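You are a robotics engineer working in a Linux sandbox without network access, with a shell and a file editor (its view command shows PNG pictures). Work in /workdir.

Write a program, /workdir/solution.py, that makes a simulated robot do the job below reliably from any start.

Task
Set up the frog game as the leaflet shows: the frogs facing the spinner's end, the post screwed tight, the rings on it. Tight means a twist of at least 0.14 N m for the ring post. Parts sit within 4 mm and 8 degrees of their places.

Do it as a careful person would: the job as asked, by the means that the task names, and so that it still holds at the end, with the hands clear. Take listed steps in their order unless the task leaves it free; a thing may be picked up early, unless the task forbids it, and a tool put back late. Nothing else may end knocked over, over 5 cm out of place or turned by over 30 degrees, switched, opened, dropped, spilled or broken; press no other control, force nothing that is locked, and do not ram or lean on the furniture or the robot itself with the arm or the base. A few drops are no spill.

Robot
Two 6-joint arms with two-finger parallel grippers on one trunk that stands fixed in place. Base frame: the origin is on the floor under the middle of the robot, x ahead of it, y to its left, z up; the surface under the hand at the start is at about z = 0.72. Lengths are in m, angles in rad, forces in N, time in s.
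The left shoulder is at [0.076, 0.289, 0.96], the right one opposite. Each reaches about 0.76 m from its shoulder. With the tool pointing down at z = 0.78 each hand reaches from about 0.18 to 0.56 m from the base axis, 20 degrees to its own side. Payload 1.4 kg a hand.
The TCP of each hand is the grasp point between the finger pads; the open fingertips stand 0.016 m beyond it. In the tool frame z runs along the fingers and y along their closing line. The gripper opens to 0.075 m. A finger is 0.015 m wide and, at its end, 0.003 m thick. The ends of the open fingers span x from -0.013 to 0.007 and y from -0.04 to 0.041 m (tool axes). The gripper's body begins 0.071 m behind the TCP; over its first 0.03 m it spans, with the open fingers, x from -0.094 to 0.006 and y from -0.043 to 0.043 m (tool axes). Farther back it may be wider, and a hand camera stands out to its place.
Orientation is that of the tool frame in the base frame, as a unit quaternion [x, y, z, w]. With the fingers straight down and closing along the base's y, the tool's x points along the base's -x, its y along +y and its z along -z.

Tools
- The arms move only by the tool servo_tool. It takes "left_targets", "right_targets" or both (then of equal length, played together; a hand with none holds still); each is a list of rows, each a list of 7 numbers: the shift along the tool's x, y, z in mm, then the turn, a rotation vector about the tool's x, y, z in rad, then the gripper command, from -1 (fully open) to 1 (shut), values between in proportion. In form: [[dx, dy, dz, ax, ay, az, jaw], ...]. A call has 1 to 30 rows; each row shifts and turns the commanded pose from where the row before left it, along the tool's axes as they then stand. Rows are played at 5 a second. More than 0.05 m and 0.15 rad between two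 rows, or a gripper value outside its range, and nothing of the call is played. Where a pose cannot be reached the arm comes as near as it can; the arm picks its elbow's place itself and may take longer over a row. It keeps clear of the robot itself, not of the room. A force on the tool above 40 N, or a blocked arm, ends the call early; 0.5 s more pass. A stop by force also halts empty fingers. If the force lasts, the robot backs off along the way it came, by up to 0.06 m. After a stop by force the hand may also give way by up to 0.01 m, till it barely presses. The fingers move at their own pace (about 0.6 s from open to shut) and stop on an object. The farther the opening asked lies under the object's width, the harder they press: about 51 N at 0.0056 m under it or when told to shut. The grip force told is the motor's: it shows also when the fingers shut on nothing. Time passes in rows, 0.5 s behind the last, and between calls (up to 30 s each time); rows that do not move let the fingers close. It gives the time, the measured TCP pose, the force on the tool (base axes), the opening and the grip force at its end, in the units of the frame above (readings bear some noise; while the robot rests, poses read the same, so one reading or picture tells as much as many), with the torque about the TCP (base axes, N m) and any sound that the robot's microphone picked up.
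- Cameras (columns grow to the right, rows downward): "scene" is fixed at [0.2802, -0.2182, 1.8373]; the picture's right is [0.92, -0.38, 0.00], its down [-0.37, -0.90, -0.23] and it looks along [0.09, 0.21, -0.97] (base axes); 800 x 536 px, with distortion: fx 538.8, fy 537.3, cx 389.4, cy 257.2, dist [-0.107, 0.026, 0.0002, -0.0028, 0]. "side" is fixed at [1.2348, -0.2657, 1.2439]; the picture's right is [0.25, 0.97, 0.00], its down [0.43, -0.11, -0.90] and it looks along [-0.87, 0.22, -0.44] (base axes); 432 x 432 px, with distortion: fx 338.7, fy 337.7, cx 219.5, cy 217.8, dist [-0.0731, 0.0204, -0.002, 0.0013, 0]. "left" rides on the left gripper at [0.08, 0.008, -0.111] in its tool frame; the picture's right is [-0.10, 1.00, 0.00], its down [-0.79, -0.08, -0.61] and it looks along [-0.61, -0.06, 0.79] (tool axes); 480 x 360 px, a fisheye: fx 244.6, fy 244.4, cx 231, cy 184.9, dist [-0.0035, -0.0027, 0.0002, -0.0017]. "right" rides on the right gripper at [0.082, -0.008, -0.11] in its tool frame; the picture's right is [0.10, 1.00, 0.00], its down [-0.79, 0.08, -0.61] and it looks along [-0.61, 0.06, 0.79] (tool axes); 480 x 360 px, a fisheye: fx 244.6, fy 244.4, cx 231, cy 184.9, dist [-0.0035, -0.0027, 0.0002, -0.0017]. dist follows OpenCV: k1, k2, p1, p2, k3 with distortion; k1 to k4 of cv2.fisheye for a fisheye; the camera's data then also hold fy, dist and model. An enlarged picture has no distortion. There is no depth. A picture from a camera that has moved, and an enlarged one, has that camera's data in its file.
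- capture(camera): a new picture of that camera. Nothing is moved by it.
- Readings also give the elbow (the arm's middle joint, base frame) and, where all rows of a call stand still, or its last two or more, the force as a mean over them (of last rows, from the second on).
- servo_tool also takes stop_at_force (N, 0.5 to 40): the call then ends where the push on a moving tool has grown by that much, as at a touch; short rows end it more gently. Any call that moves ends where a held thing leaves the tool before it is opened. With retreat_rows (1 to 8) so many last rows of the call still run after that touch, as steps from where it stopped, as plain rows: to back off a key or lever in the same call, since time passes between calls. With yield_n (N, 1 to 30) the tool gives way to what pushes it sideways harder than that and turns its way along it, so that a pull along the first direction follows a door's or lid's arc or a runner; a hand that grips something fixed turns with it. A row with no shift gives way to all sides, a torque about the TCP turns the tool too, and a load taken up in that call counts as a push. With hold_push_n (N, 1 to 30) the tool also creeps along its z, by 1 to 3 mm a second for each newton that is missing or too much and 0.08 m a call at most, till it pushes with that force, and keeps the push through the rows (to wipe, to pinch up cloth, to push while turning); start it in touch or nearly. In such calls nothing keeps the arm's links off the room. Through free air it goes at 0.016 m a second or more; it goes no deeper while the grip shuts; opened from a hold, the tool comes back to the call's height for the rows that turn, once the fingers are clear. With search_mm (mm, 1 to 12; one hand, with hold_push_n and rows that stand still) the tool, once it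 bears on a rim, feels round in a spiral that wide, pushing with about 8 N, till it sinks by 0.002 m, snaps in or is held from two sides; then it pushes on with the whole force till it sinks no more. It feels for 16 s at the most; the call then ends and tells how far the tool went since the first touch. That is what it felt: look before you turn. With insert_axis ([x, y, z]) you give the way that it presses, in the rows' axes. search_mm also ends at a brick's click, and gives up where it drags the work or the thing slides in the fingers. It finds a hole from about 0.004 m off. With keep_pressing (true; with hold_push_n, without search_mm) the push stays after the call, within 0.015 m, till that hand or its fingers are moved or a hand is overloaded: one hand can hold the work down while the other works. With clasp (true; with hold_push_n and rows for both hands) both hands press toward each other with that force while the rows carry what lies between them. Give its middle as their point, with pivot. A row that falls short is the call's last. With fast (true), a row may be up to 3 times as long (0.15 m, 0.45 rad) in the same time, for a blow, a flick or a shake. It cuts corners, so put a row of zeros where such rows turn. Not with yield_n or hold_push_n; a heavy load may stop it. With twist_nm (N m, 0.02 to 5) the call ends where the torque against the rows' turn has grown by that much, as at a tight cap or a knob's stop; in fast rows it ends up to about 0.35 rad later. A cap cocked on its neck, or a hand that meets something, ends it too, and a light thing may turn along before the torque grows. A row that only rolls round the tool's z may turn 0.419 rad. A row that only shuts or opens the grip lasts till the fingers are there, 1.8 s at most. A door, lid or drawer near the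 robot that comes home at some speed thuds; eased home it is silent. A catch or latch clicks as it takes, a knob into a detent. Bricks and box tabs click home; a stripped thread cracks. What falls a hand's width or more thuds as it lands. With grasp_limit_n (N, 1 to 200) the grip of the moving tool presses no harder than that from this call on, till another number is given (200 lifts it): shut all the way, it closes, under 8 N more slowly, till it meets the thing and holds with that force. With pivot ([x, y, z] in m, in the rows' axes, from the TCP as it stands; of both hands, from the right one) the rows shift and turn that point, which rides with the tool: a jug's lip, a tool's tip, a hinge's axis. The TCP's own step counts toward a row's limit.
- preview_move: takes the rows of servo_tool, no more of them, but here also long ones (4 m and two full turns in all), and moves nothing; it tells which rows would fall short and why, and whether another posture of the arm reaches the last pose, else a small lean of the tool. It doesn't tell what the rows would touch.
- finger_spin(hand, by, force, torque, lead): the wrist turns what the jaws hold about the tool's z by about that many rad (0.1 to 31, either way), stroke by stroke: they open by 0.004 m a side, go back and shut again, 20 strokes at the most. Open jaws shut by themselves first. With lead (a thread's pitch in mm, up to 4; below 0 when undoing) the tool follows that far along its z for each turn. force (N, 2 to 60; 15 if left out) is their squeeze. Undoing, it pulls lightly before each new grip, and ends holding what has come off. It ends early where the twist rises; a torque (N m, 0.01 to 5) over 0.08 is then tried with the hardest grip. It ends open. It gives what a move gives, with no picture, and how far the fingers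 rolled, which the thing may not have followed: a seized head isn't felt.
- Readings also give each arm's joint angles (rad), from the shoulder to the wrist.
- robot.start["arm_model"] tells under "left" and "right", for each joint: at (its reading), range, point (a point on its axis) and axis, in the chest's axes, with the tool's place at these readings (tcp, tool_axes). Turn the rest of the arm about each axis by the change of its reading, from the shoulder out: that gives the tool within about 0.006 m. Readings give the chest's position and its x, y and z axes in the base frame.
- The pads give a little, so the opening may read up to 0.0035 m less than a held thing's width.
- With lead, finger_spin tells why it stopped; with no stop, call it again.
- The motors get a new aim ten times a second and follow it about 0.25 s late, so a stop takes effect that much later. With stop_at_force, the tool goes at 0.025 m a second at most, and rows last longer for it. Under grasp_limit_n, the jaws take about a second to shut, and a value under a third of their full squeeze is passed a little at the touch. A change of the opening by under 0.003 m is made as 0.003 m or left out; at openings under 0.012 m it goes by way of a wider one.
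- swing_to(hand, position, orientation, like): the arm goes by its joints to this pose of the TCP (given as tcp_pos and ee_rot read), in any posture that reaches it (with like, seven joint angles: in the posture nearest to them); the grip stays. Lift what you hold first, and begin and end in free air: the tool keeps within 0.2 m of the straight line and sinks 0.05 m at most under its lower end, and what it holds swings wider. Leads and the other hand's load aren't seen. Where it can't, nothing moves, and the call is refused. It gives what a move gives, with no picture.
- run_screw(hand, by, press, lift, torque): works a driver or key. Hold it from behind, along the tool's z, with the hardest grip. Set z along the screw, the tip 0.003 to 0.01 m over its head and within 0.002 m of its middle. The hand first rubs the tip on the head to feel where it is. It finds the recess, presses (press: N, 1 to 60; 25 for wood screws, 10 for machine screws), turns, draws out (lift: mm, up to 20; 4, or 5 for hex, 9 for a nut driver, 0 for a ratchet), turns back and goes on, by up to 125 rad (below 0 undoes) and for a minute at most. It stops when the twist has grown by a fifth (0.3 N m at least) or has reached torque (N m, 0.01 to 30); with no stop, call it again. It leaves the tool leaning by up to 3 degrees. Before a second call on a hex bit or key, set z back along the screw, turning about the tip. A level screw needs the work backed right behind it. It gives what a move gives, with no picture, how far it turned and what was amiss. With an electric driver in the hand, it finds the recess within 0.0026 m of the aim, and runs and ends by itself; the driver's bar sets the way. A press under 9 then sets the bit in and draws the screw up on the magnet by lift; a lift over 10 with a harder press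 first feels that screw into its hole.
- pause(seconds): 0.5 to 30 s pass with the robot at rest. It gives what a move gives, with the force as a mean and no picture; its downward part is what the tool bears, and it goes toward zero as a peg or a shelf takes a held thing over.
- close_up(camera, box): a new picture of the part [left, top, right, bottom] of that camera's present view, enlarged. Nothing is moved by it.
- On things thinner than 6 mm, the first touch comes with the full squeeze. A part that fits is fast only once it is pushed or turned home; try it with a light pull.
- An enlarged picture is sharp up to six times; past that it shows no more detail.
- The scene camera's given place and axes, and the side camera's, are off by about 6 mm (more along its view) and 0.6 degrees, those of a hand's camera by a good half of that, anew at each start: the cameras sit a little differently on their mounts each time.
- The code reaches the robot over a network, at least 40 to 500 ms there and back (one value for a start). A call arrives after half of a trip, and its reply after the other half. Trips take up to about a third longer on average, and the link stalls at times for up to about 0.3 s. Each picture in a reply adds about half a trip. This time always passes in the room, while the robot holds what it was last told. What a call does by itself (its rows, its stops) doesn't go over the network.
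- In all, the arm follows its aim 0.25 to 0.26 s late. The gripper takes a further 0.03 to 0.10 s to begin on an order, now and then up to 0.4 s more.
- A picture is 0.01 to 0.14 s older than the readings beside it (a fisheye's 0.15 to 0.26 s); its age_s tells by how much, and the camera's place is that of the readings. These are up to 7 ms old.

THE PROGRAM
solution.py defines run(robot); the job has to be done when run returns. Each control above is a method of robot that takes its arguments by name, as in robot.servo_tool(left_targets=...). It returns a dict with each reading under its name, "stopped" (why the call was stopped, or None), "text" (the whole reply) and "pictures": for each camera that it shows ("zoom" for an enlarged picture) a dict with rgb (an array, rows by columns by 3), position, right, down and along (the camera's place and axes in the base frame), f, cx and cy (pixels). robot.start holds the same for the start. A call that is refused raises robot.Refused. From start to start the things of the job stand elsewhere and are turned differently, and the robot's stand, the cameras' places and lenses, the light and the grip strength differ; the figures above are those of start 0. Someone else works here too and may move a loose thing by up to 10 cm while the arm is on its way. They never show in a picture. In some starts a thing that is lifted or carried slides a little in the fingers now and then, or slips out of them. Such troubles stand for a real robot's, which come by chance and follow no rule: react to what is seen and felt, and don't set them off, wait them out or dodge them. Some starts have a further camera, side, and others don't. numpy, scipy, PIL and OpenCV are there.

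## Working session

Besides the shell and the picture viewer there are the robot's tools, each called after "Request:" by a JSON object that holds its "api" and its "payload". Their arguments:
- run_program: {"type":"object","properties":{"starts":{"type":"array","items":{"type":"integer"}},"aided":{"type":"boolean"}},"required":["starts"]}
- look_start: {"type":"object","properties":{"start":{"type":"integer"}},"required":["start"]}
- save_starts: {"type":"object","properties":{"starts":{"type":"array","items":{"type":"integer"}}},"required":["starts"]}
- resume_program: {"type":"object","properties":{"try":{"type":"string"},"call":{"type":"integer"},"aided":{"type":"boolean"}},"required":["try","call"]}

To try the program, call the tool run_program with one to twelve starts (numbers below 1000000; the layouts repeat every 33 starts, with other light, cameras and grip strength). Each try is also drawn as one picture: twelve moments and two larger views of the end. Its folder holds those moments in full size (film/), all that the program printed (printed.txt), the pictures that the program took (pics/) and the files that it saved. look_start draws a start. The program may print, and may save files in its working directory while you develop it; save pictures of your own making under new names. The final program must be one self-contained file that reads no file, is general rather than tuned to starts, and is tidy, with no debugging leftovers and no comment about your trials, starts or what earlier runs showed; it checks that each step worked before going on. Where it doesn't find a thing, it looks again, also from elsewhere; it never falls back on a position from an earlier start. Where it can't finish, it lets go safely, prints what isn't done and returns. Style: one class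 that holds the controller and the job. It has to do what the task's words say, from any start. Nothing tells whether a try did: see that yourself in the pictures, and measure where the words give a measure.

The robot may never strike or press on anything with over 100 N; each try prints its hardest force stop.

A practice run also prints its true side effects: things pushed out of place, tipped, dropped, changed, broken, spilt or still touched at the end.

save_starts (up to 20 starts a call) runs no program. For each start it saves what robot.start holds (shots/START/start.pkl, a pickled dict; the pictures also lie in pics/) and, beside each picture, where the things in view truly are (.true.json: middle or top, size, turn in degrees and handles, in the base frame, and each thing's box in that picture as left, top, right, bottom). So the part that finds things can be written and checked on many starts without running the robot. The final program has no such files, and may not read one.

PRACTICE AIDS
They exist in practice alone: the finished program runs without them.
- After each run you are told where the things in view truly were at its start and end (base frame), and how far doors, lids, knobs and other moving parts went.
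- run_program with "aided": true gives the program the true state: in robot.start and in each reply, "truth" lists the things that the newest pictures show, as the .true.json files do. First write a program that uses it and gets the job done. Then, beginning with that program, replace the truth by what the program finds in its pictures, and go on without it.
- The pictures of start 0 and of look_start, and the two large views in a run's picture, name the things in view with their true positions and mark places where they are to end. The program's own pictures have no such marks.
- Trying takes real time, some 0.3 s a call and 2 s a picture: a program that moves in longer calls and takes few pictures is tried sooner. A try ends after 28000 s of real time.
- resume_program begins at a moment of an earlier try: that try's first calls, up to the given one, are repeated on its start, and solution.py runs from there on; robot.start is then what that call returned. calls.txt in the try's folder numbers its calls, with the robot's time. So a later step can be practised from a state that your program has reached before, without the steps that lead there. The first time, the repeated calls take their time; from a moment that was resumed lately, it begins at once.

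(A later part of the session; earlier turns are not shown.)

```bash
cd /workdir && sed -n 240,292p src/h_handle.py; cat src/b_parts.py
```

```text
    def put_back(self, arm):
        """Lowers the held thing, however it hangs, at the spot that it came from, and lets it go."""
        thing, T = arm.held, arm.origin @ arm.grip
        arm.least_width, arm.grip = EMPTY, inverse(arm.origin) @ shift(z=-0.03) @ T
        self.travel(arm, self.reach_over(arm, arm.origin, 0.05))
        for height in np.linspace(0.04, 0, 6):
            self.glide(arm, self.reach_over(arm, arm.origin, height), speed=0.3, free=False)
            if (self.tool(arm) - self.tool(arm, arm.aim))[2, 3] > 4 * MM:
                break
        self.let_go(arm, T)
        thing.T, thing.lost = arm.source, True

    # ------------------------------------------------------------ bringing the tray within reach

    def strain(self, T, picks):
        """How hard the boards are to put in with the tray at T, given the cost of each grip at the rack."""
        total = 0.0
        for name, base, place in (step for step in STEPS if step[0] in BOARDS):
            kind, least = self.kinds[name], np.inf
            goals = shift(z=0.025) @ T @ (DECK if base == 'deck' else np.eye(4)) @ place @ kind.symmetry
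            for arm, costs in zip(self.arms, picks[name]):
                tools = goals[:, None] @ kind.grips[np.isfinite(costs)]
                room = self.joints(arm, tools)[1]
                least = np.min(costs[np.isfinite(costs)] + 2 * (1 + tools[..., 2, 2]) + 0.2 / np.maximum(room, 0.1)
                               + 20 * np.maximum(0.1 - room, 0), initial=least)
            total += np.clip(least - EASY, 0, 30)
        return total

    def plan_drag(self):
        """The pull at one of its walls that helps the most and leaves the tray near its place; None if none helps."""
        tray, kind, maps = self.tray, self.tray.kind, self.maps([self.tray])
        picks = {name: np.min([self.rate_picks(board, self.maps([board])) for board in self.loose(name)], axis=0)
                 for name in BOARDS}
        best, grabs = Record(cost=self.strain(tray.T, picks) - 0.6, way=None), self.rate_picks(tray, maps)
        pads, rim = np.round(kind.grips[:, :3] @ np.r_[PAD * MM, 1], 4), kind.model.rows[:, :3] * (1, 1, 0)
        for point in np.unique(pads, axis=0) if best.cost > 0 else ():
            costs = np.where((pads == point).all(1), grabs, np.inf)
            side, grip = np.unravel_index(np.argmin(costs), costs.shape)
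            for S in turns(Z, 24) if costs.min() < 5 else ():
                places = [tray.T]
                for length in np.arange(1, 8) * 0.01:
                    places.append(dragged(places[-1], point, 0.01 * S[:3, 0]))
                    moved = gap(self.home, places[-1])
                    if (np.linalg.norm(moved[:2]) > 0.038 or abs(moved[5]) > 20 * DEG
                            or headroom(maps, apply(places[-1], rim))[1].min() < -MM):
                        break
                    cost = self.strain(places[-1], picks) + 0.1 * costs.min() + 8 * length
                    if cost < best.cost and np.isfinite(
                            self.rate_places(self.arms[side], kind, places, HOVER, maps, [grip])).all():
                        best = Record(cost=cost, arm=self.arms[side], grip=grip, point=point, way=length * S[:3, 0])
        return None if best.way is None else best

# ---------------------------------------------------------------- the kit; x to the right, y to the back, z up

def frame(middle, inner, wall, z, stuff, **how):
    """Four walls round a rectangular opening."""
    (x, y), (a, b) = middle, np.array(inner) / 2
    return ([box((x + s * a, x + s * (a + wall)), (y - b - wall, y + b + wall), z, stuff, **how) for s in (1, -1)]
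            + [box((x - a, x + a), (y + s * b, y + s * (b + wall)), z, stuff, **how) for s in (1, -1)])


CORNERS = [(-103, 83), (103, 83), (103, -83), (-103, -83)]
STUD = np.array([85, -128, 8])


def tray_shape():
    pieces = [box((-120, 120), (-100, 100), (0, 8), 'wood', pitch=4),
              box((50, 120), (-150, -100), (0, 8), 'wood', pitch=3),
              rod(STUD, STUD + 10 * Z, 2.9, 'steel', pitch=1), rim(STUD + 10.9 * Z, 2.1, 'steel', slope=1, pitch=1.3)]
    for corner in CORNERS:
        pieces += frame(corner, (18.8, 18.8), 7.6, (8, 36), 'wood', pitch=3)
    for s in (1, -1):
        pieces += [box((s * 120, s * 112), (-66, 66), (8, 36), 'wood', pitch=4),
                   box((-86, 86), (s * 100, s * 92), (8, 36), 'wood', pitch=4)]
        pieces += [box((x, x + 5), (s * 92, s * 84), (8, 36), 'wood', pitch=2.5) for x in (-40.4, -28.6, 23.6, 35.4)]
    return shape(pieces)


def deck_shape():
    """The deck, with its top at z = 0."""
    pieces = [box((-120, 120), (-100, 100), (-8, 0), 'green', bevel=0, pitch=4), rim((0, -48, 0), -14.9, 'green')]
    pieces += [rim((x, y, 0), -4.25, 'green') for x, y in CORNERS]
    pieces += frame((0, 36), (45.2, 51.2), 3, (0, 6), 'wood', pitch=4)
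    pieces += frame((0, 85), (170.8, 6.8), 4, (0, 20), 'wood', pitch=5)
    for s in (1, -1):
        pieces += [rim((s * 60, y, 0), -15.9, 'green', pitch=3) for y in (-18, -66)]
        pieces += frame((s * 60, 40), (31.2, 35.2), 3, (0, 6), 'wood', pitch=4)
        pieces += frame((s * 103, 0), (6.8, 130.8), 4, (0, 12), 'wood', pitch=5)
        xs = (s * 16.5, s * 22.5)
        pieces.append(box(xs, (-56.7, -39.3), (0, 15.4), 'brass', bevel=0.3, pitch=3))
        prong = ((3.8, 15.4), (8.7, 15.4), (8.7, 28), (6.1, 28), (3.8, 24))
        pieces += [block([(x, -48 + t * y, z) for x in xs for y, z in prong], 'brass', bevel=0.3, pitch=3)
                   for t in (1, -1)]
    return shape(pieces)


def stand_shape():
    """What the deck lies on at first, in the deck's frame."""
    return shape([box((s * 82, s * 94), (-70, 70), (-30, -8), 'pale') for s in (1, -1)]
                 + [box((-82, 82), (15, 37), (-30, -22), 'pale')])


DIVIDER = [(-91, 0), (91, 0), (91, 44), (-91, 44)]
SIDE_BOARD = [(-65, 0), (65, 0), (65, 75), (40, 75), (-65, 36)]
BACK_BOARD = [(s * x, z) for s in (1, -1) for x, z in ((85, 0), (85, 82), (72, 96.8), (52, 106.7), (27, 113), (0, 115))]
RACKED = [('divider', 76), ('divider', 38), ('side board', 0), ('side board', -38), ('back board', -76)]
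BOARDS = {'divider': (DIVIDER, 'blue'), 'side board': (SIDE_BOARD, 'red'), 'back board': (BACK_BOARD, 'yellow')}
LEG_SLOTS = (-78, -26, 26, 78)


def board_pieces(name, y=0, z=0):
    profile, stuff = BOARDS[name]
    return [block(sorted({(a, y + side, z + b) for a, b in profile for side in (-3, 3)}), stuff, pitch=2.5)]


def rack_pieces():
    return [box((-55, 55), (-90, 90), (0, 6), 'pale', pitch=4)] + [
        box((s * 43, s * 55), (y + t * 3.4, y + t * 9.2), (6, 28), 'pale', pitch=4)
        for _, y in RACKED for s in (1, -1) for t in (1, -1)]


def leg_pieces(x=0, z=0):
    foot = np.array([x, 0, z])
    tip = np.r_[circle(foot + 87 * Z, 3.9, 12)[0], circle(foot + 90 * Z, 1.2, 12)[0]]
    return [box((x - 9, x + 9), (-9, 9), (z, z + 75), 'wood', bevel=1.1, pitch=1.5), block(tip, 'brass', edges=False),
            rod(foot + 75 * Z, foot + 87 * Z, 3.9, 'brass', pitch=1), rim(foot + 87 * Z, 3.9, 'brass', pitch=1)]


def leg_rack_pieces():
    return [box((-98, 98), (-20, 20), (0, 5), 'pale', pitch=3)] + [
        wall for x in LEG_SLOTS for wall in frame((x, 0), (21, 21), 5, (5, 20), 'pale', pitch=3)]


def frog_shape(width, depth):
    """A frog that faces -y."""
    eggs = [((0, 1.3, 10.2), (10.8, 14.1, 9), -31, 'brass'), ((0, -4.2, 25.5), (10.8, 9.4, 4), -47, 'brass'),
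            ((0, -7.9, 17.4), (10.4, 9.1, 4.2), 6, 'brass'), ((0, -8.6, 21.2), (8.7, 5.2, 3.9), -10, 'mouth')]
    for s in (1, -1):
        eggs += [((s * 6.5, -2.2, 29.6), (3, 3, 3), 0, 'brass'), ((s * 11, 6.8, 5.4), (3.6, 8.3, 6.1), 18, 'brass'),
                 ((s * 9.3, -9.1, 6), (2.3, 2.3, 7.1), 0, 'brass')]
    scale = width / 30
    return shape([box((-width / 2, width / 2), (-depth / 2, depth / 2), (0, 12), 'brass', pitch=1.3)],
                 [(np.array(middle) * scale + 12 * Z, np.array(radii) * scale, lean, stuff)
                  for middle, radii, lean, stuff in eggs])


def spinner_shape():
    """The spinner about its middle, with the axle along x."""
    paddle = np.array(list(itertools.product((-14.45, 14.45), (-13, 13), (-1, 1))))
    return shape([rod(-26 * X, 26 * X, 3, 'steel', pitch=1)]
                 + [rim(s * 27 * X, 2, 'steel', axis=s * X, slope=1, pitch=0.6) for s in (1, -1)]
                 + [block(paddle @ turn(X * s * 45 * DEG), 'steel', bevel=0.4, pitch=1.5) for s in (1, -1)])


def ring_shape():
    outer, inner = circle((0, 0, 0), 14.5, 12)[0], circle((0, 0, 1.2), 7.2, 12)[0]
    pieces = [block([*outer[[k - 1, k]], *inner[[k - 1, k]], *(outer[[k - 1, k]] + 9 * Z),
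                     *(inner[[k - 1, k]] + 6.6 * Z)], 'brass', edges=False) for k in range(12)]
    for s in (1, -1):
        pieces += [rim(Z * (4.5 + s * 4.5), 14.5, 'brass', axis=s * Z, pitch=1.5),
                   rim(Z * (4.5 + s * 4.5), -8.15, 'brass', axis=s * Z, slope=1, pitch=2.5),
                   rim(Z * (4.5 + s * 3.3), -7, 'brass', axis=s * Z, pitch=1.5)]
    return shape(pieces)


def post_shape():
    foot = circle((0, 0, 0), 13.7, 6)[0]
    tip = np.r_[circle(60 * Z, 5.7, 12)[0], circle(63 * Z, 3, 12)[0]]
    return shape([block(np.r_[foot, foot + 13.4 * Z], 'steel', bevel=0, pitch=1.2), block(tip, 'steel', edges=False),
                  rod(13.4 * Z, 60 * Z, 5.7, 'steel'), rim(60 * Z, 5.7, 'steel', pitch=1.5),
                  rim(63 * Z, 3, 'steel', slope=1)])


# ---------------------------------------------------------------- the hand; lengths in mm along the tool's axes

FINGER = [(16, 6.0, -5.0, 0.0, 2.3), (8, 6.5, -14.3, 0.1, 3.6), (-2, 7.2, -22.5, 0.35, 5.0),
          (-12, 7.9, -29.2, 0.6, 6.1), (-22, 8.6, -36.6, 0.85, 9.5), (-34, 9.4, -45.4, 1.15, 14.0),
          (-46, 10.2, -53.1, 1.45, 18.5), (-62, 11.2, -63.0, 1.85, 24.0)]
SIGHT = np.array([-0.3, 0.0, 0.954])  # a line of sight of the hand's camera that passes the fingers
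PAD = np.array([0.0, 0.0, 10.0])
TIP_CORNERS = np.array([[6.0, 0.0, 16.0], [-6.0, 0.0, 16.0]])


def finger_pieces(side, gap_mm):
    """One finger as the hand's camera sees it; a row of FINGER is z, near x, far x, inner y and outer y."""
    cuts = [[(x, side * (gap_mm / 2 + y), z) for x in (near, far) for y in (inner, outer)]
            for z, near, far, inner, outer in FINGER]
    return [block(a + b, 'black', bevel=0, pitch=1.2) for a, b in zip(cuts, cuts[1:])]


@functools.lru_cache(None)
def fingers_shape(gap_mm):
    model = shape(finger_pieces(1, gap_mm) + finger_pieces(-1, gap_mm)
                  + [box((-94, 10), (-70, 70), (-110, -63), 'black', edges=False)])
    rows, model.creases = model.rows, False
    model.rows = rows[((np.abs(rows[:, 5]) > 0.2) & (rows[:, 2] > -30 * MM)) | (rows[:, 2] > 14 * MM)]
    return model


def hand_points(hand):
    """Points round the hand (m), the way each goes as the jaws open, and the room that each wants under it."""
    rows = []
    for z in (16, 11, 5, -1, -8, -15, -22, -29, -36, -43, -50):
        share = (16 - z) / 66
        xs = np.linspace(6 + 4 * share, -6 - 88 * share, 2 + int(share * 5))
        rows += [(x, s * y, z, s, 3 * share) for s in (1, -1) for y in (0, 3 + 20 * share)
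                 for x in (xs if y else xs[[0, -1]])]
    rows += [(x, y, -52, 0, 6) for x in np.linspace(12, -98, 7) for y in (-18, -6, 6, 18)]
    rows += [(x, s * y, z, 0, 6) for x in np.linspace(12, -98, 7) for s in (1, -1) for y, z in ((34, -56), (48, -62))]
    rows += [(x, y, z, 0, 6) for x in (12, -98) for y in (-46, -30, -15, 0, 15, 30, 46) for z in (-75, -100)]
    rows += [(88 + x, 8 * SIDE[hand] + y, -117 + z, 0, 6) for y in (-14, -5, 5, 14)
             for x, z in ((19, 0), (10, 10), (0, 19), (-10, 10), (-19, 0), (10, -10), (0, -19))]
    rows += [(x, 8 * SIDE[hand] + y, -110, 0, 6) for x in range(0, 70, 11) for y in (-5, 5)]
    rows += [(*p, 0, 6) for z, radius in ((-135, 42), (-175, 60)) for p in circle((-44, 0, z), radius, 14)[0]]
    rows = np.array(rows, float)
    return Record(points=rows[:, :3] * MM, opening=np.outer(rows[:, 3] / 2, Y), margin=rows[:, 4] * MM)
```

```bash
cd /workdir && cat src/c_vision.py; cat w/tr.sh; cat w/tries.sh; cat w/ck.py; ls w dev; ls
```

```text
# ---------------------------------------------------------------- pictures

def camera_told(picture):
    axes = Rotation.from_matrix(np.array([picture['right'], picture['down'], picture['along']]).T).as_matrix()
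    return pose(picture['position'], axes)


def make_view(picture, camera):
    """A pinhole picture with its camera's pose and a colour space in which edges are looked for."""
    rgb = np.ascontiguousarray(picture['rgb'], np.uint8)
    lab = cv2.cvtColor(cv2.GaussianBlur(rgb.astype(np.float32) / 255, (0, 0), 0.7), cv2.COLOR_RGB2LAB)
    return Record(lab=lab, f=float(picture['f']), centre=np.array([picture['cx'], picture['cy']], float),
                  camera=camera, size=np.array(rgb.shape[1::-1]), cache={})


def zoom_box(lens, points):
    """The box to enlarge so that it takes in these points, which are given in the frame of the lens's camera."""
    size = np.array(lens['rgb'].shape[1::-1], float)
    off = np.linalg.norm(points[:, :2], axis=1, keepdims=True) + 1e-9
    if lens.get('model') == 'fisheye':
        radius, form = np.arctan2(off, points[:, 2:]), np.ones(2)
    else:
        radius, form = np.minimum(off / np.maximum(points[:, 2:], 0.05), 1.3), size / size[1]
    radius = radius * (1 + lens['dist'][0] * radius ** 2 + lens['dist'][1] * radius ** 4)
    uv = np.clip(lens['f'] * radius * points[:, :2] / off + [lens['cx'], lens['cy']], 0, size)
    half = np.clip(np.max(np.ptp(uv, axis=0) / form), size[0] / form[0] / 6, size[1] - 2) * form / 2
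    middle = np.clip((uv.min(0) + uv.max(0)) / 2, half + 0.5, size - half - 0.5)
    return [float(v) for v in np.r_[middle - half, middle + half]]


def project(view, points):
    return view.f * points[..., :2] / np.maximum(points[..., 2:], 1e-3) + view.centre


def ramp(value, zero, one):
    return np.clip((value - zero) / (one - zero), 0, 1)


HUES = {'wood': (64, 16), 'green': (145, 26), 'blue': (284, 22), 'red': (32, 16), 'yellow': (88, 16),
        'brass': (88, 20), 'pale': (82, 22)}  # the middle and half width in degrees


def likeness(lab, stuff):
    """How well colours suit a material, from 0 to 1."""
    light, chroma = lab[..., 0], np.hypot(lab[..., 1], lab[..., 2])
    strength = chroma / (light + 12)
    if stuff == 'black':
        return np.maximum(ramp(light, 48, 34), ramp(chroma, 24, 14))
    if stuff == 'mouth':
        return ramp(light, 48, 34) * ramp(lab[..., 1] - 0.7 * lab[..., 2], -1, 3)
    if stuff == 'steel':
        return 0.5 + 0.5 * ramp(strength, 0.4, 0.2)
    hue, width = HUES[stuff]
    off = np.abs(wrap(np.degrees(np.arctan2(lab[..., 2], lab[..., 1])) - hue, 360))
    return ramp(off, width + 10, width) * ramp(strength, 0.14, 0.30)


def seen_edges(view, model, T, screens=()):
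    """The edges of the model at T as they would lie in the picture; screens are models, with poses, in the way.

    Samples weigh the more, the fewer others run the same way.
    """
    eye, world = view.camera[:3, 3], T
    T = inverse(view.camera) @ T
    edges = outline(model, inverse(T)[:3, 3])
    points = apply(T, edges.points)
    uv = project(view, points)
    keep = (points[:, 2] > 0.02) & np.all((uv > 4) & (uv < view.size - 5), axis=1)
    ahead = apply(world, edges.points)
    ahead += 3 * MM * unit(eye - ahead)
    for other, U in screens:
        back = inverse(U)
        keep[keep] = ~hidden(other, apply(back, ahead[keep]), apply(back, eye), 0.7 * MM)
    points, uv = points[keep], uv[keep]
    along = unit(project(view, points + 1e-4 * edges.along[keep] @ T[:3, :3].T) - uv)
    normal = along[:, ::-1] * [1, -1]
    out = project(view, points + 1e-4 * edges.out[keep] @ T[:3, :3].T) - uv
    normal *= np.where(np.sum(normal * out, 1) < 0, -1, 1)[:, None]
    ways = ((normal @ [1, 1j]) ** 2)[:, None] ** np.arange(4)
    weight = np.maximum((ways @ (ways.conj().sum(0) * (1, 1.5, 1, 0.5))).real / 4 + 6, 6) ** -0.7
    return Record(points=edges.points[keep], uv=uv, normal=normal, kind=edges.kind[keep], stuff=edges.stuff[keep],
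                  weight=weight / max(weight.sum(), 1e-9), share=len(uv) / max(len(keep), 1))


def edge_candidates(view, edges, reach):
    """Up to four colour steps across each edge sample: their offsets in pixels and how likely each is."""
    steps = np.arange(-reach - 4, reach + 5, dtype=np.float32)
    profile = 0
    for side in (-2, -1, 0, 1, 2):
        uv = (edges.uv + side * edges.normal[:, ::-1] * [1, -1])[:, None] + steps[:, None] * edges.normal[:, None]
        profile = profile + cv2.remap(view.lab, uv.astype(np.float32), None, cv2.INTER_LINEAR,
                                      borderMode=cv2.BORDER_REPLICATE) / 5
    slope = (profile[:, 2:] - profile[:, :-2]) / 2
    size = np.linalg.norm(slope, axis=2)
    before, here, after = size[:, 2:-4], size[:, 3:-3], size[:, 4:-2]
    like = np.zeros(profile.shape[:2], np.float32)
    for index in np.unique(edges.stuff):
        like[edges.stuff == index] = likeness(profile[edges.stuff == index], STUFFS[index])
    inside = np.maximum(like[:, :-8], like[:, 2:-6])
    outside = np.minimum(like[:, 8:], like[:, 6:-2])
    shiny = edges.stuff[:, None] == STUFFS.index('steel')
    crease = (np.where(shiny | (slope[:, 3:-3, 0] < 0), 1.0, 0.6) * (0.04 + 0.96 * np.maximum(inside, outside))
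              * (0.45 + 0.55 * np.minimum(inside, outside)))
    suits = np.where(edges.kind[:, None], (0.04 + 0.96 * inside) * (1 - 0.35 * outside), crease)
    worth = np.where((here > before) & (here >= after), suits * ramp(here, 0.5, 1.2) * here / (here + 2.0), 0)
    offset = steps[4:-4] + 0.5 * (before - after) / np.minimum(before - 2 * here + after, -1e-6)
    best = np.argsort(-worth, axis=1)[:, :4]
    worth = np.take_along_axis(worth, best, 1)
    return np.where(worth > 0, np.take_along_axis(offset, best, 1), 0), worth


def edge_slopes(view, T, points, normal):
    """How far edge points move across their edges, in pixels, for a nudge of the model."""
    q = apply(T, points)
    across = np.c_[normal, -np.sum(normal * q[:, :2], 1) / q[:, 2]] * (view.f / q[:, 2:]) @ T[:3, :3]
    return np.c_[across, np.cross(points, across)]


def spread(shifts, turns):
    """Information matrix for the given uncertainties in mm and degrees."""
    return np.diag(1 / np.r_[np.broadcast_to(shifts, 3) * MM, np.broadcast_to(turns, 3) * DEG] ** 2)


NO_FIT = Record(T=None, support=0.0, count=0, share=0.0)
BLURS = (6, 4, 2.5, 1.4, 0.8)  # how far off an edge may lie, in pixels, from one round of a fit to the next


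def refine(view, model, T, prior, trust, screens=(), blurs=BLURS):
    """Pulls the model at T onto the picture's edges, held to the pose prior by the information trust.

    All outlines may seem to swell or shrink a little, so that a thing's apparent width says little of its distance.
    """
    result = Record(**{**vars(NO_FIT), 'T': T})
    back = inverse(view.camera)
    pixel = pixel_size(view, apply(T, (model.low + model.high) / 2))
    held, swell = np.diag(np.full(7, (pixel / (0.25 * MM)) ** 2)), 0.0
    held[:6, :6] = trust
    for blur in np.unique(np.maximum(blurs, min(0.4 * MM / pixel, 2.0)))[::-1]:
        edges = seen_edges(view, model, T, screens)
        if len(edges.uv) < 8:
            return result
        offset, worth = edge_candidates(view, edges, int(2.5 * blur + 2))
        scale = 1 / (0.35 * (1 + len(edges.uv) / 20) ** 0.5 * max(1.0, blur)) ** 2
        for _ in range(4):
            moved = np.sum((project(view, apply(back @ T, edges.points)) - edges.uv) * edges.normal, 1)
            miss = offset - (moved + swell * edges.kind)[:, None]
            pull = worth * np.exp(-0.5 * (miss / blur) ** 2)
            weight = pull.sum(1) / (pull.sum(1) + 0.15)
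            miss = np.sum(pull * miss, 1) / (pull.sum(1) + 1e-9)
            J = np.c_[edge_slopes(view, back @ T, edges.points, edges.normal), edges.kind]
            step = np.linalg.solve(scale * (J.T * weight) @ J + held,
                                   scale * J.T @ (weight * miss) + held @ np.r_[gap(T, prior), -swell])
            T, swell = nudge(T, step[:6]), swell + step[6]
        result = Record(T=T, support=float(edges.weight @ np.minimum(pull.max(1) / 0.45, 1)), count=len(miss),
                        share=edges.share)
    return result


def edge_map(view, scale, stuff, sector):
    """Strength of the edges that face one of 16 ways and have the material behind them, in a shrunk picture."""
    if (scale, stuff, sector) in view.cache:
        return view.cache[scale, stuff, sector]
    if scale not in view.cache:
        lab = cv2.resize(view.lab, None, fx=1 / scale, fy=1 / scale, interpolation=cv2.INTER_AREA)
        gx, gy = cv2.Sobel(lab, cv2.CV_32F, 1, 0) / 8, cv2.Sobel(lab, cv2.CV_32F, 0, 1) / 8
        view.cache[scale] = lab, np.sum(gx * gx, 2), np.sum(gx * gy, 2), np.sum(gy * gy, 2)
    lab, xx, xy, yy = view.cache[scale]
    if (scale, stuff) not in view.cache:
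        view.cache[scale, stuff] = likeness(lab, STUFFS[stuff]).astype(np.float32)
    c, s = float(np.cos(sector * np.pi / 8)), float(np.sin(sector * np.pi / 8))
    square = np.maximum(c * c * xx + 2 * c * s * xy + s * s * yy, 0)
    size = np.sqrt(square)
    inside, outside = [cv2.warpAffine(view.cache[scale, stuff], np.float32([[1, 0, d * c], [0, 1, d * s]]),
                                      lab.shape[1::-1]) for d in (1.5, -1.5)]
    worth = size / (size + 3) * (square / (xx + yy + 0.3)) ** 3 * (0.05 + 0.95 * inside) * (1 - 0.4 * outside)
    view.cache[scale, stuff, sector] = cv2.GaussianBlur(worth, (0, 0), 0.7)
    return view.cache[scale, stuff, sector]


def slide(view, model, T, reach, scale, screens=(), most=200):
    """Slides the model's edges over the picture by up to reach pixels; gives the best score and that pose."""
    edges = seen_edges(view, model, T, screens)
    if len(edges.uv) < 8:
        return 0.0, T
    r = int(np.ceil(reach / scale))
    votes = np.zeros((2 * r + 1, 2 * r + 1), np.float32)
    chosen = np.unique(np.linspace(0, len(edges.uv) - 1, most).astype(int))
    sectors = np.round(np.arctan2(edges.normal[:, 1], edges.normal[:, 0]) * 8 / np.pi).astype(int) % 16
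    cells = np.round((edges.uv + 0.5) / scale - 0.5).astype(int)
    weights = edges.weight[chosen] / edges.weight[chosen].mean()
    for weight, (stuff, sector, u, v) in zip(weights.tolist(), np.c_[edges.stuff, sectors, cells][chosen].tolist()):
        worth = edge_map(view, scale, stuff, sector)
        part = worth[max(v - r, 0):v + r + 1, max(u - r, 0):u + r + 1]
        top, left = max(r - v, 0), max(r - u, 0)
        votes[top:top + part.shape[0], left:left + part.shape[1]] += weight * part
    v, u = np.unravel_index(np.argmax(votes), votes.shape)
    depth = apply(inverse(view.camera) @ T, edges.points.mean(0))[2]
    way = view.camera[:3, :2] @ [u - r, v - r] * scale * depth / view.f
    return float(votes[v, u]) / (len(chosen) + 15), pose(way) @ T


def pixel_size(view, point):
    return max(apply(inverse(view.camera), point)[2], 0.05) / view.f


def framed(view, points, margin):
    """Which points lie in the picture, at least margin (m) from its border."""
    points = apply(inverse(view.camera), points)
    uv = project(view, points)
    return np.minimum(uv, view.size - uv).min(-1) * np.maximum(points[..., 2], 0) / view.f > margin


def on_level(view, point, height):
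    """Where the camera's ray through a point meets a height."""
    eye = view.camera[:3, 3]
    return eye + (point - eye) * (height - eye[2]) / min(point[2] - eye[2], -1e-3)


def turned(T, angles, about=(0, 0, 0)):
    """T turned by each of the angles (degrees) about the upright through one of its points."""
    point = apply(T, about)
    return [pose(point) @ spin(Z * angle * DEG) @ pose(-point) @ T for angle in angles]


def in_frame(trust, T):
    """An information matrix in base axes, restated in the axes of T."""
    axes = np.kron(np.eye(2), T[:3, :3])
    return axes.T @ trust @ axes


def hunt(view, model, guesses, reach, trust, screens=(), step=0.0, level=True):
    """The best fit of a model within reach (m) of any of the guesses, which lie step degrees apart.

    With level, the model keeps the height of its guess till the last refinement.
    """
    middle, size = (model.low + model.high) / 2, np.linalg.norm(model.high - model.low)
    places = np.array([apply(guess, middle) for guess in guesses])
    pixel = pixel_size(view, places[0])
    screens = [(other, U) for other, U in screens if passes(
        other, apply(inverse(U), places), apply(inverse(U), view.camera[:3, 3]), reach + size / 2).any()]
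    coarse = int(np.clip(round(min(size / pixel, 1.2 * view.size[1]) / 42), 2, 6))
    fine = (coarse + 1) // 2

    def slid(guess, pixels, scale):
        score, T = slide(view, model, guess, pixels, scale, screens)
        place = apply(T, middle)
        return score, pose(on_level(view, place, apply(guess, middle)[2]) - place) @ T if level else T

    tries = sorted((slid(guess, reach / pixel, coarse) for guess in guesses), key=lambda t: -t[0])
    tries = [max((slid(U, 2 * coarse, fine) for U in turned(T, {-step / 3, 0, step / 3}, middle)), key=lambda t: t[0])
             for score, T in tries[:4] if score >= 0.7 * tries[0][0]]
    blurs = [blur for blur in BLURS if blur <= 2 * fine]
    fits = [refine(view, model, T, T, in_frame(trust, T), screens, blurs)
            for score, T in tries if score >= 0.75 * max(t[0] for t in tries)]
    return max(fits, key=lambda fit: fit.support * fit.count / (fit.count + 20))


def seeds(view, stuff, radius, screens):
    """Rays (base axes) to the likeliest spots, outside the screens, for a thing of this material and size."""
    pixel = (view.camera[2, 3] - TABLE) / view.f / max(-view.camera[2, 2], 0.5)
    if stuff == 'steel':
        slopes = [cv2.Sobel(view.lab[..., 0], cv2.CV_32F, k, 1 - k) / 8 for k in (0, 1)]
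        grey = cv2.erode(likeness(view.lab, stuff).astype(np.float32) * 2 - 1, np.ones((9, 9), np.uint8))
        worth = grey * ramp(np.hypot(*slopes), 0.8, 2.5) * 2
    else:
        worth = likeness(view.lab, stuff).astype(np.float32) ** 2
    for corners in (apply(inverse(view.camera) @ T, hull) for model, T in screens for hull in model.hulls):
        if corners[:, 2].min() > 0.02:
            hull = cv2.convexHull(np.clip(project(view, corners), -9e3, 9e3).astype(np.int32))
            cv2.fillConvexPoly(worth, hull, 0)
            cv2.polylines(worth, [hull], True, 0, int(6 * MM / pixel) + 1)
    worth = cv2.resize(worth, None, fx=0.25, fy=0.25, interpolation=cv2.INTER_AREA)
    blob, wide = [cv2.GaussianBlur(worth, (0, 0), radius / pixel / k) for k in (8, 2)]
    worth = blob - wide
    size = int(radius / pixel / 4) * 2 + 1
    v, u = np.nonzero((worth == cv2.dilate(worth, np.ones((size, size), np.uint8))) & (worth > 0.08))
    order = np.argsort(-worth[v, u])
    return np.c_[(np.c_[u, v][order] * 4 + 1.5 - view.centre) / view.f, np.ones(len(u))] @ view.camera[:3, :3].T

#!/bin/bash
grep -E "TROUBLE|plan|drag|pull|watch|checkpoint|REPLY|tight|slid=True|jiggled|astray=True|misfits|spot|ring down|FAILED|Error" runs/$1*/trace.txt | cut -c1-${2:-150}
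#!/bin/bash
awk '/\] over /{n++} /== checkpoint/{printf "%s:%d ",$3,n;n=0} END{print ""}' runs/$1*/trace.txt
"""load a checkpoint offline"""
import sys,os,pickle,glob
import numpy as np
def load(f,mod='solution'):
    sys.path.insert(0,'/workdir')
    cwd=os.getcwd();os.makedirs('/tmp/ck',exist_ok=True);os.chdir('/tmp/ck')
    S=__import__(mod);os.chdir(cwd)
    g=S.FrogGame.__new__(S.FrogGame);g.kinds=S.make_kinds()
    u=S._U(open(f,'rb'));u.kinds=g.kinds;n,tag,st=u.load();vars(g).update(st);g.plate=S.relief(S.trunk_shape(),np.eye(4))
    g.guard=S.height_maps([S.relief(S.trunk_shape(),S.shift(x=-0.002,z=0.010))],0.0)
    for t in g.things:t.relief=None
    if abs(g.tray.T[2,3]-S.TABLE)<0.001:
        for t in g.things:
            if t.placed:t.T=S.shift(z=0.002)@t.T
        for a in g.arms:a.base=S.shift(z=0.002)@a.base
    g.note=lambda *a,**k:None
    return S,g
dev:
__pycache__
base.py
core.py
fit.py
hooks.py
kin0.py
p1.py
p10.py
p11.py
p12.py
p13.py
p14.py
p15.py
p16.py
p2.py
p3.py
p4.py
p5.py
p6.py
p7.py
p8.py
p9.py
pm.py

w:
an1.py
bias.py
big.py
body.pkl
body.py
body2.py
cal.pkl
cal2.pkl
calfit.py
calhunt.py
ck.py
dbg.py
dbg2.py
dbg3.py
deck.png
dist.py
drag.py
e1.py
e2.py
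e43.py
e45.py
e46.py
e47.py
e52.py
e53.py
e54.py
e55.py
ed.py
f1.txt
f2.txt
fallen.py
feas.py
final_check.py
fing.pkl
fing.py
fit1.py
fit2.py
fit3.py
fit4.py
fit5.py
fit6.py
fit7.py
fm.py
foot.py
foot2.py
fr.py
fr2.py
fr3.py
frog.py
full.py
full54.txt
grip.py
held.py
l.txt
lay.py
leaf.png
leaf.py
leg.py
legs.py
lint.py
m.png
m1.png
m2.png
m3.png
mkworlds.py
mont.py
np_102_la.png
np_104_si.png
np_104_sp.png
np_108_sm.png
np_108_sp.png
o.png
o.txt
oor.py
parts1.py
parts2.py
plan.py
plot.py
post.py
post2.py
rect.py
reloc.py
selfc.pkl
selfc.py
selfc2.py
small.py
sol_copy.py
spin2.py
spotdbg.py
stiff.py
stress.py
stress.txt
t0.jpg
t1.jpg
t1.py
t1.txt
t2.py
t2.txt
t39.py
t39b.py
t40.py
t40b.py
tip.py
tl.py
top.py
tr.sh
trav.py
tray.png
tray2.py
traymap.py
trays.pkl
tries.sh
tw.py
ways.py
ways2.py
worlds.pkl
zoom.py
build.py
dev
old
pics
runs
shots
solution.py
src
start0
trace.txt
w
```

```bash
cd /workdir && cat dev/hooks.py dev/p3.py build.py; cat dev/fit.py; cat w/spin2.py; cat w/zoom.py; ls runs | tail -30
```

```text
import pickle as _pickle, time as _time
np.set_printoptions(precision=2,suppress=True,linewidth=170)
LOG=[]
class Spy:
    def __init__(s,robot): s.r=robot; s.start=robot.start; s.Refused=robot.Refused; s.n=0; s.game=None; s.clock=robot.start.get('clock',0)
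    def __getattr__(s,name):
        f=getattr(s.r,name)
        def g(**kw):
            r=f(**kw); s.n+=1;
            if r.get('stopped') or 'ound' in r.get('text',''):trace(f'[{s.n}] REPLY',r.get('stopped'),[l for l in r['text'].split(chr(10)) if 'ound' in l][:2])
            s.clock=r.get('clock',s.clock)
            LOG.append(dict(n=s.n,call=name,kw=kw,reply={k:v for k,v in r.items() if k!='pictures'},
                 arms={a.hand:{k:getattr(a,k,None) for k in('aim','bias','slack','command','offsets','base','mount')} for a in s.game.arms} if s.game else None))
            return r
        return g
def _draw(view,model,T,screens=(),s=1.5,img=None,col=None):
    im=cv2.resize(view.rgb[...,::-1],None,fx=s,fy=s,interpolation=cv2.INTER_CUBIC) if img is None else img
    e=seen_edges(view,model,T,screens)
    for uv,n,k in zip(e.uv,e.normal,e.kind):
        q=(uv+0.5)*s-0.5;t=n[::-1]*[1,-1]*0.8
        cv2.line(im,tuple(np.round((q-t)*16).astype(int)),tuple(np.round((q+t)*16).astype(int)),col or ((255,0,255) if k else (255,255,0)),1,cv2.LINE_AA,4)
    return im
_trace=open('trace.txt','w')
def trace(*a):
    print(*a,file=_trace,flush=True)
def _note(self,tag,view=None,model=None,fit=None,screens=(),**more):
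    n=self.robot.n
    text=' '.join(f'{k}={np.round(v,2) if isinstance(v,(float,np.ndarray)) else v}' for k,v in more.items())
    if fit is not None:text=f'sup={fit.support:.2f} n={fit.count} sh={fit.share:.2f} '+text
    trace(f"[{n} {self.reply['clock']:.0f}s] {tag} {text}")
    if view is not None and fit is None:
        cv2.imwrite(f'v{n:04d}.jpg',view.rgb[...,::-1])
        _pickle.dump(dict(rgb=view.rgb,f=view.f,centre=view.centre,camera=view.camera,T=None,things=[(t.kind.name,t.T) for t in self.things if not t.lost],
            arms={a.hand:(self.tool(a),a.width) for a in self.arms}),open(f'v{n:04d}.pkl','wb'))
    elif view is not None:
        view.drawn=_draw(view,model,fit.T,screens,img=getattr(view,'drawn',None))
        cv2.imwrite(f'v{n:04d}.jpg',view.drawn)
        _pickle.dump(dict(rgb=view.rgb,f=view.f,centre=view.centre,camera=view.camera,T=fit.T,things=[(t.kind.name,t.T) for t in self.things if not t.lost],
            arms={a.hand:(self.tool(a),a.width) for a in self.arms}),open(f'v{n:04d}.pkl','wb'))
FrogGame.note=_note
import glob as _glob, io as _io, os as _os, traceback as _tb
class _P(_pickle.Pickler):
    def persistent_id(s,o):
        return s.ids.get(id(o))
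class _U(_pickle.Unpickler):
    def persistent_load(s,k): return s.kinds[k]
def checkpoint(g,tag):
    st={k:v for k,v in vars(g).items() if k not in('robot','kinds')};st['reply']={k:v for k,v in g.reply.items() if k!='pictures'}
    with open(f"ck_{g.robot.n:04d}_{tag}_{g.robot.clock:.2f}.pkl",'wb') as f:
        p=_P(f);p.ids={id(k):n for n,k in g.kinds.items()};p.dump((g.robot.n,tag,st))
    _pickle.dump(LOG,open('log.pkl','wb'));trace(f'== checkpoint {tag} call {g.robot.n} cpu {_time.process_time():.0f}')
def begin(robot):
    spy=Spy(robot);clock=robot.start.get('clock',0)
    if clock>0:
        s=_os.getcwd().split('_start')[-1].split('_')[0]
        f=min(sorted(_glob.glob(f'/workdir/runs/*_start{s}/ck_*.pkl'))[::-1],key=lambda f:abs(float(f[:-4].split('_')[-1])-clock))
        assert abs(float(f[:-4].split('_')[-1])-clock)<4.0,(f,clock)
        g=FrogGame.__new__(FrogGame);g.robot=spy;g.kinds=make_kinds()
        u=_U(open(f,'rb'));u.kinds=g.kinds;spy.n,tag,st=u.load();vars(g).update(st);spy.game=g;trace('resumed',f);g.plate=relief(trunk_shape(),np.eye(4));g.guard=height_maps([relief(trunk_shape(),shift(x=-2*MM,z=10*MM))],0.0)
        for a in g.arms:a.failures=0
        for a in g.arms:a.push=getattr(a,'push',np.zeros(6))
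        for t in g.things:t.relief=None;t.fallen=getattr(t,'fallen',False);t.lost=getattr(t,'lost',False);t.wear={h:np.zeros(len(t.kind.grips)) for h in HANDS}
        for t in g.things:
            if not hasattr(t,'rack'):t.rack=None if t.placed else {'divider':'rack','side board':'rack','back board':'rack','rack':'rack','leg':'leg rack','leg rack':'leg rack','deck':'stand','stand':'stand'}.get(t.kind.name)
        if abs(g.tray.T[2,3]-TABLE)<0.001:
            for t in g.things:
                if t.placed:t.T=shift(z=0.002)@t.T
            for a in g.arms:a.base=shift(z=0.002)@a.base
        return g,tag
    g=FrogGame(spy);spy.game=g
    return g,None
_mv=make_view
def make_view(picture,camera=None):
    v=_mv(picture,camera_told(picture) if camera is None else camera);v.rgb=np.ascontiguousarray(picture['rgb'],np.uint8);return v
STOP=19
def run(robot):
    g,tag=begin(robot)
    try:
        if tag is None:g.prepare();tag=-1;checkpoint(g,-1)
        if tag==-1:g.persist(g.place_tray);tag=0;checkpoint(g,0)
        for k in range(tag,STOP):
            g.complete(STEPS[k]);checkpoint(g,k+1)
        print('DONE')
    except Exception as e:
        print('FAILED',e);trace(_tb.format_exc())
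    finally:_pickle.dump(LOG,open('log.pkl','wb'))
    try:
        g.persist(g.retire)
        g.note('end',g.overview())
    except Exception as e:trace(_tb.format_exc())
import sys,glob,ast
src=''.join(open(f).read() for f in sorted(glob.glob('/workdir/src/*.py')))
def is_dev(node):
    if isinstance(node,ast.FunctionDef):return node.name=='tell'
    if isinstance(node,ast.Expr) and isinstance(node.value,ast.Call):return ast.unparse(node.value.func) in('self.note','tell')
    if isinstance(node,ast.If):return not node.orelse and all(map(is_dev,node.body))
    return False
def strip(src):
    lines=src.split('\n');drop=set()
    for node in ast.walk(ast.parse(src)):
        if is_dev(node):
            drop|=set(range(node.lineno-1,node.end_lineno))
    out=[];
    for k,l in enumerate(lines):
        if k in drop:continue
        if not l.strip() and out and not out[-1].strip() and k+1<len(lines) and any(j in drop for j in(k-1,k+1)):continue
        out.append(l)
    return '\n'.join(out)
out='/workdir/solution.py'
if len(sys.argv)>1 and sys.argv[1]=='check':
    src=strip(src);out='/workdir/w/final_check.py'
elif len(sys.argv)>1:
    src+='\n\n'+open('/workdir/dev/hooks.py').read()+'\n\n'+open(f'/workdir/dev/{sys.argv[1]}.py').read()
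else:
    src=strip(src)
open(out,'w').write(src)
compile(src,'s','exec');print(src.count('\n'),'lines')
import sys;sys.path.insert(0,'/workdir/dev');sys.path.insert(0,'/workdir/w')
from core import *
from scipy.spatial import cKDTree
from mont import mont
import pickle
def draw(view,model,T,screens=(),s=2,img=None,col=None,gamma=1):
    im=cv2.resize(view.rgb[...,::-1],None,fx=s,fy=s,interpolation=cv2.INTER_CUBIC) if img is None else img
    if gamma!=1: im=(255*(im/255.)**gamma).astype(np.uint8)
    e=seen_edges(view,model,T,screens)
    for uv,n,k in zip(e.uv,e.normal,e.kind):
        q=(uv+0.5)*s-0.5;t=n[::-1]*[1,-1]*1.2
        cv2.line(im,tuple(np.round((q-t)*16).astype(int)),tuple(np.round((q+t)*16).astype(int)),col or ((255,0,255) if k else (255,255,0)),1,cv2.LINE_AA,4)
    return im
def bundle(fn,p,free,groups,blurs=(6,4,3,2,1.5,1,1),sig=3.0,kinds=(0,1)):
    """groups: Record(T,prior,trust,pics=[Record(view,arg,pre(optional 4x4),screens)]); model=fn(p,arg); pose in camera = pre@T"""
    p=dict(p);p0=dict(p);n=len(free)
    for blur in blurs:
        cache={}
        def M(k,arg):
            if (k,arg) not in cache: cache[k,arg]=fn(p if k is None else {**p,k:p[k]+0.02},arg)
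            return cache[k,arg]
        data=[]
        for gi,g in enumerate(groups):
            for c in g.pics:
                T=getattr(c,'pre',np.eye(4))@g.T
                e=seen_edges(c.view,M(None,c.arg),T,getattr(c,'screens',()))
                if len(e.uv)<5:continue
                off,worth=edge_candidates(c.view,e,int(2.5*blur+2));worth=worth*np.isin(e.kind,kinds)[:,None];D=[]
                for k in free:
                    e2=seen_edges(c.view,M(k,c.arg),T,());d,i=cKDTree(np.c_[e2.uv,e2.normal*10]).query(np.c_[e.uv,e.normal*10])
                    D.append(np.where(d<0.8,np.sum((e2.uv[i]-e.uv)*e.normal,1),0)/0.02)
                J=np.zeros((len(off),n+6*len(groups)));J[:,:n]=np.array(D).T if n else 0;J[:,n+6*gi:n+6*gi+6]=edge_slopes(c.view,T,e.points,e.normal)
                data.append((J,off,worth,gi))
        J=np.concatenate([d[0] for d in data]);off=np.concatenate([d[1] for d in data]);worth=np.concatenate([d[2] for d in data])
        A0=np.zeros((J.shape[1],)*2);b0=np.zeros(J.shape[1]);A0[:n,:n]=np.eye(n)/sig**2;b0[:n]=[(p0[k]-p[k])/sig**2 for k in free]
        for gi,g in enumerate(groups):
            s=slice(n+6*gi,n+6*gi+6);A0[s,s]=g.trust;b0[s]=g.trust@gap(g.T,g.prior)
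        x=np.zeros(J.shape[1])
        for _ in range(6):
            miss=off-(J@x)[:,None];pull=worth*np.exp(-0.5*(miss/blur)**2);w=pull.sum(1)/(pull.sum(1)+0.15)/(1.0*max(1,blur))**2
            m=np.sum(pull*off,1)/(pull.sum(1)+1e-9);A=A0+(J.T*w)@J;x=np.linalg.solve(A,b0+J.T@(w*m))
        for k,v in zip(free,x):p[k]+=float(v)
        for gi,g in enumerate(groups):g.T=nudge(g.T,x[n+6*gi:n+6*gi+6])
    sd=np.sqrt(np.diag(np.linalg.inv(A)))
    sup=np.minimum(pull.max(1)/0.45,1);i=0;o=[]
    for d in data:o.append(round(float(sup[i:i+len(d[1])].mean()),2));i+=len(d[1])
    print(o);print(', '.join(f'{k}={p[k]:.2f}({s:.2f})' for k,s in zip(free,sd)))
    return p
def locate(view,m,T,reach=70,yaws=(-8,-4,0,4,8),scale=3,screens=(),trust=None):
    best=sorted([slide(view,m,nudge(T,np.array([0,0,0,0,0,y*DEG])),reach,scale,screens) for y in yaws],key=lambda b:-b[0])
    return max([refine(view,m,U,U,spread(20,4) if trust is None else trust,screens,(8,5,3,2,1,0.8)) for sc,U in best[:3]],key=lambda r:r.support)
import json,glob
def load_pic(png):
    p=json.load(open(png[:-4]+'.json'));p['rgb']=cv2.imread(png)[...,::-1].copy();return p
def load_view(f):
    d=pickle.load(open(f,'rb')) if isinstance(f,str) else f
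    v=make_view(dict(rgb=d['rgb'],f=d['f'],cx=d['centre'][0],cy=d['centre'][1]),d['camera']);v.d=d;return v
import sys;sys.path[:0]=['dev','w']
from fit import *
def fn(p,arg):
    paddle = np.array(list(itertools.product((-p['l'], p['l']), (-p['w'], p['w']), (-p['t'], p['t']))))
    return shape([rod(-26 * X, 26 * X, p['r'], 'steel', pitch=1)]
                 + [rim(s * 27 * X, 2, 'steel', axis=s * X, slope=1, pitch=0.6) for s in (1, -1)]
                 + [block(paddle @ turn(X * s * 45 * DEG), 'steel', bevel=0.4, pitch=1.5) for s in (1, -1)])
K=make_kinds();V=[]
for n in (505,515,523):
    v=load_view(f'runs/037_start0/v{n:04d}.pkl')
    T=[T for nm,T in v.d['things'] if nm=='spinner'][0]
    tool,w=v.d['arms']['right']
    scr=[(K[nm].model,U) for nm,U in v.d['things'] if nm!='spinner']+[(fingers_shape(round(w/MM*2)/2),tool)]
    V.append((v,T,scr))
for l,w,t in itertools.product((14,14.4),(13,13.5,14),(0.8,1.0)):
    m=fn(dict(l=l,w=w,t=t,r=3),0);o=''
    for v,T,scr in V:
        f=hunt(v,m,[T],0.008,spread(5,3),scr,level=False)
        o+=f' | {f.support:.2f} {np.round(gap(T,f.T)[:4]/([MM]*3+[DEG]),1)}'
    print(l,w,t,o)
m=fn(dict(l=14,w=13.5,t=1,r=3),0);ims=[]
for v,T,scr in V:
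    f=hunt(v,m,[T],0.008,spread(5,3),scr,level=False)
    ims.append(draw(v,m,f.T,scr,s=2))
cv2.imwrite('/tmp/m.png',np.hstack([im[330:720,:720] if im.shape[1]<=720 else im[330:720,(im.shape[1]-720)//2:][:,:720] for im in ims]))
import sys,pickle,cv2,numpy as np
sys.path[:0]=['dev','w']
from fit import *
out=[]
for a in sys.argv[1:]:
    f,x,y,r=a.split(',');x,y,r=int(x),int(y),int(r)
    d=pickle.load(open(f'runs/{f}.pkl','rb'));im=d['rgb'][max(y-r,0):y+r,max(x-r,0):x+r,::-1]
    j=cv2.imread(f'runs/{f}.jpg');s=j.shape[0]/d['rgb'].shape[0];j=j[int(max(y-r,0)*s):int((y+r)*s),int(max(x-r,0)*s):int((x+r)*s)]
    out.append(np.r_[cv2.resize(im,(480,480),interpolation=cv2.INTER_CUBIC),cv2.resize(j,(480,480),interpolation=cv2.INTER_CUBIC)])
    print(d['rgb'].shape)
cv2.imwrite('w/m.png',np.concatenate(out,1))
033_start0
034_start0
035_start0
036_start0
037_start0
038_start1
039_start2
040_start3
041_start3
042_start3
043_start3
044_start3
045_start3
046_start0
047_start3
048_start3
049_start12
050_start13
051_start14
052_start15
053_start16
054_start17
055_start15
056_start18
057_start19
057_start20
058_start35
058_start37
058_start38
058_start39
```

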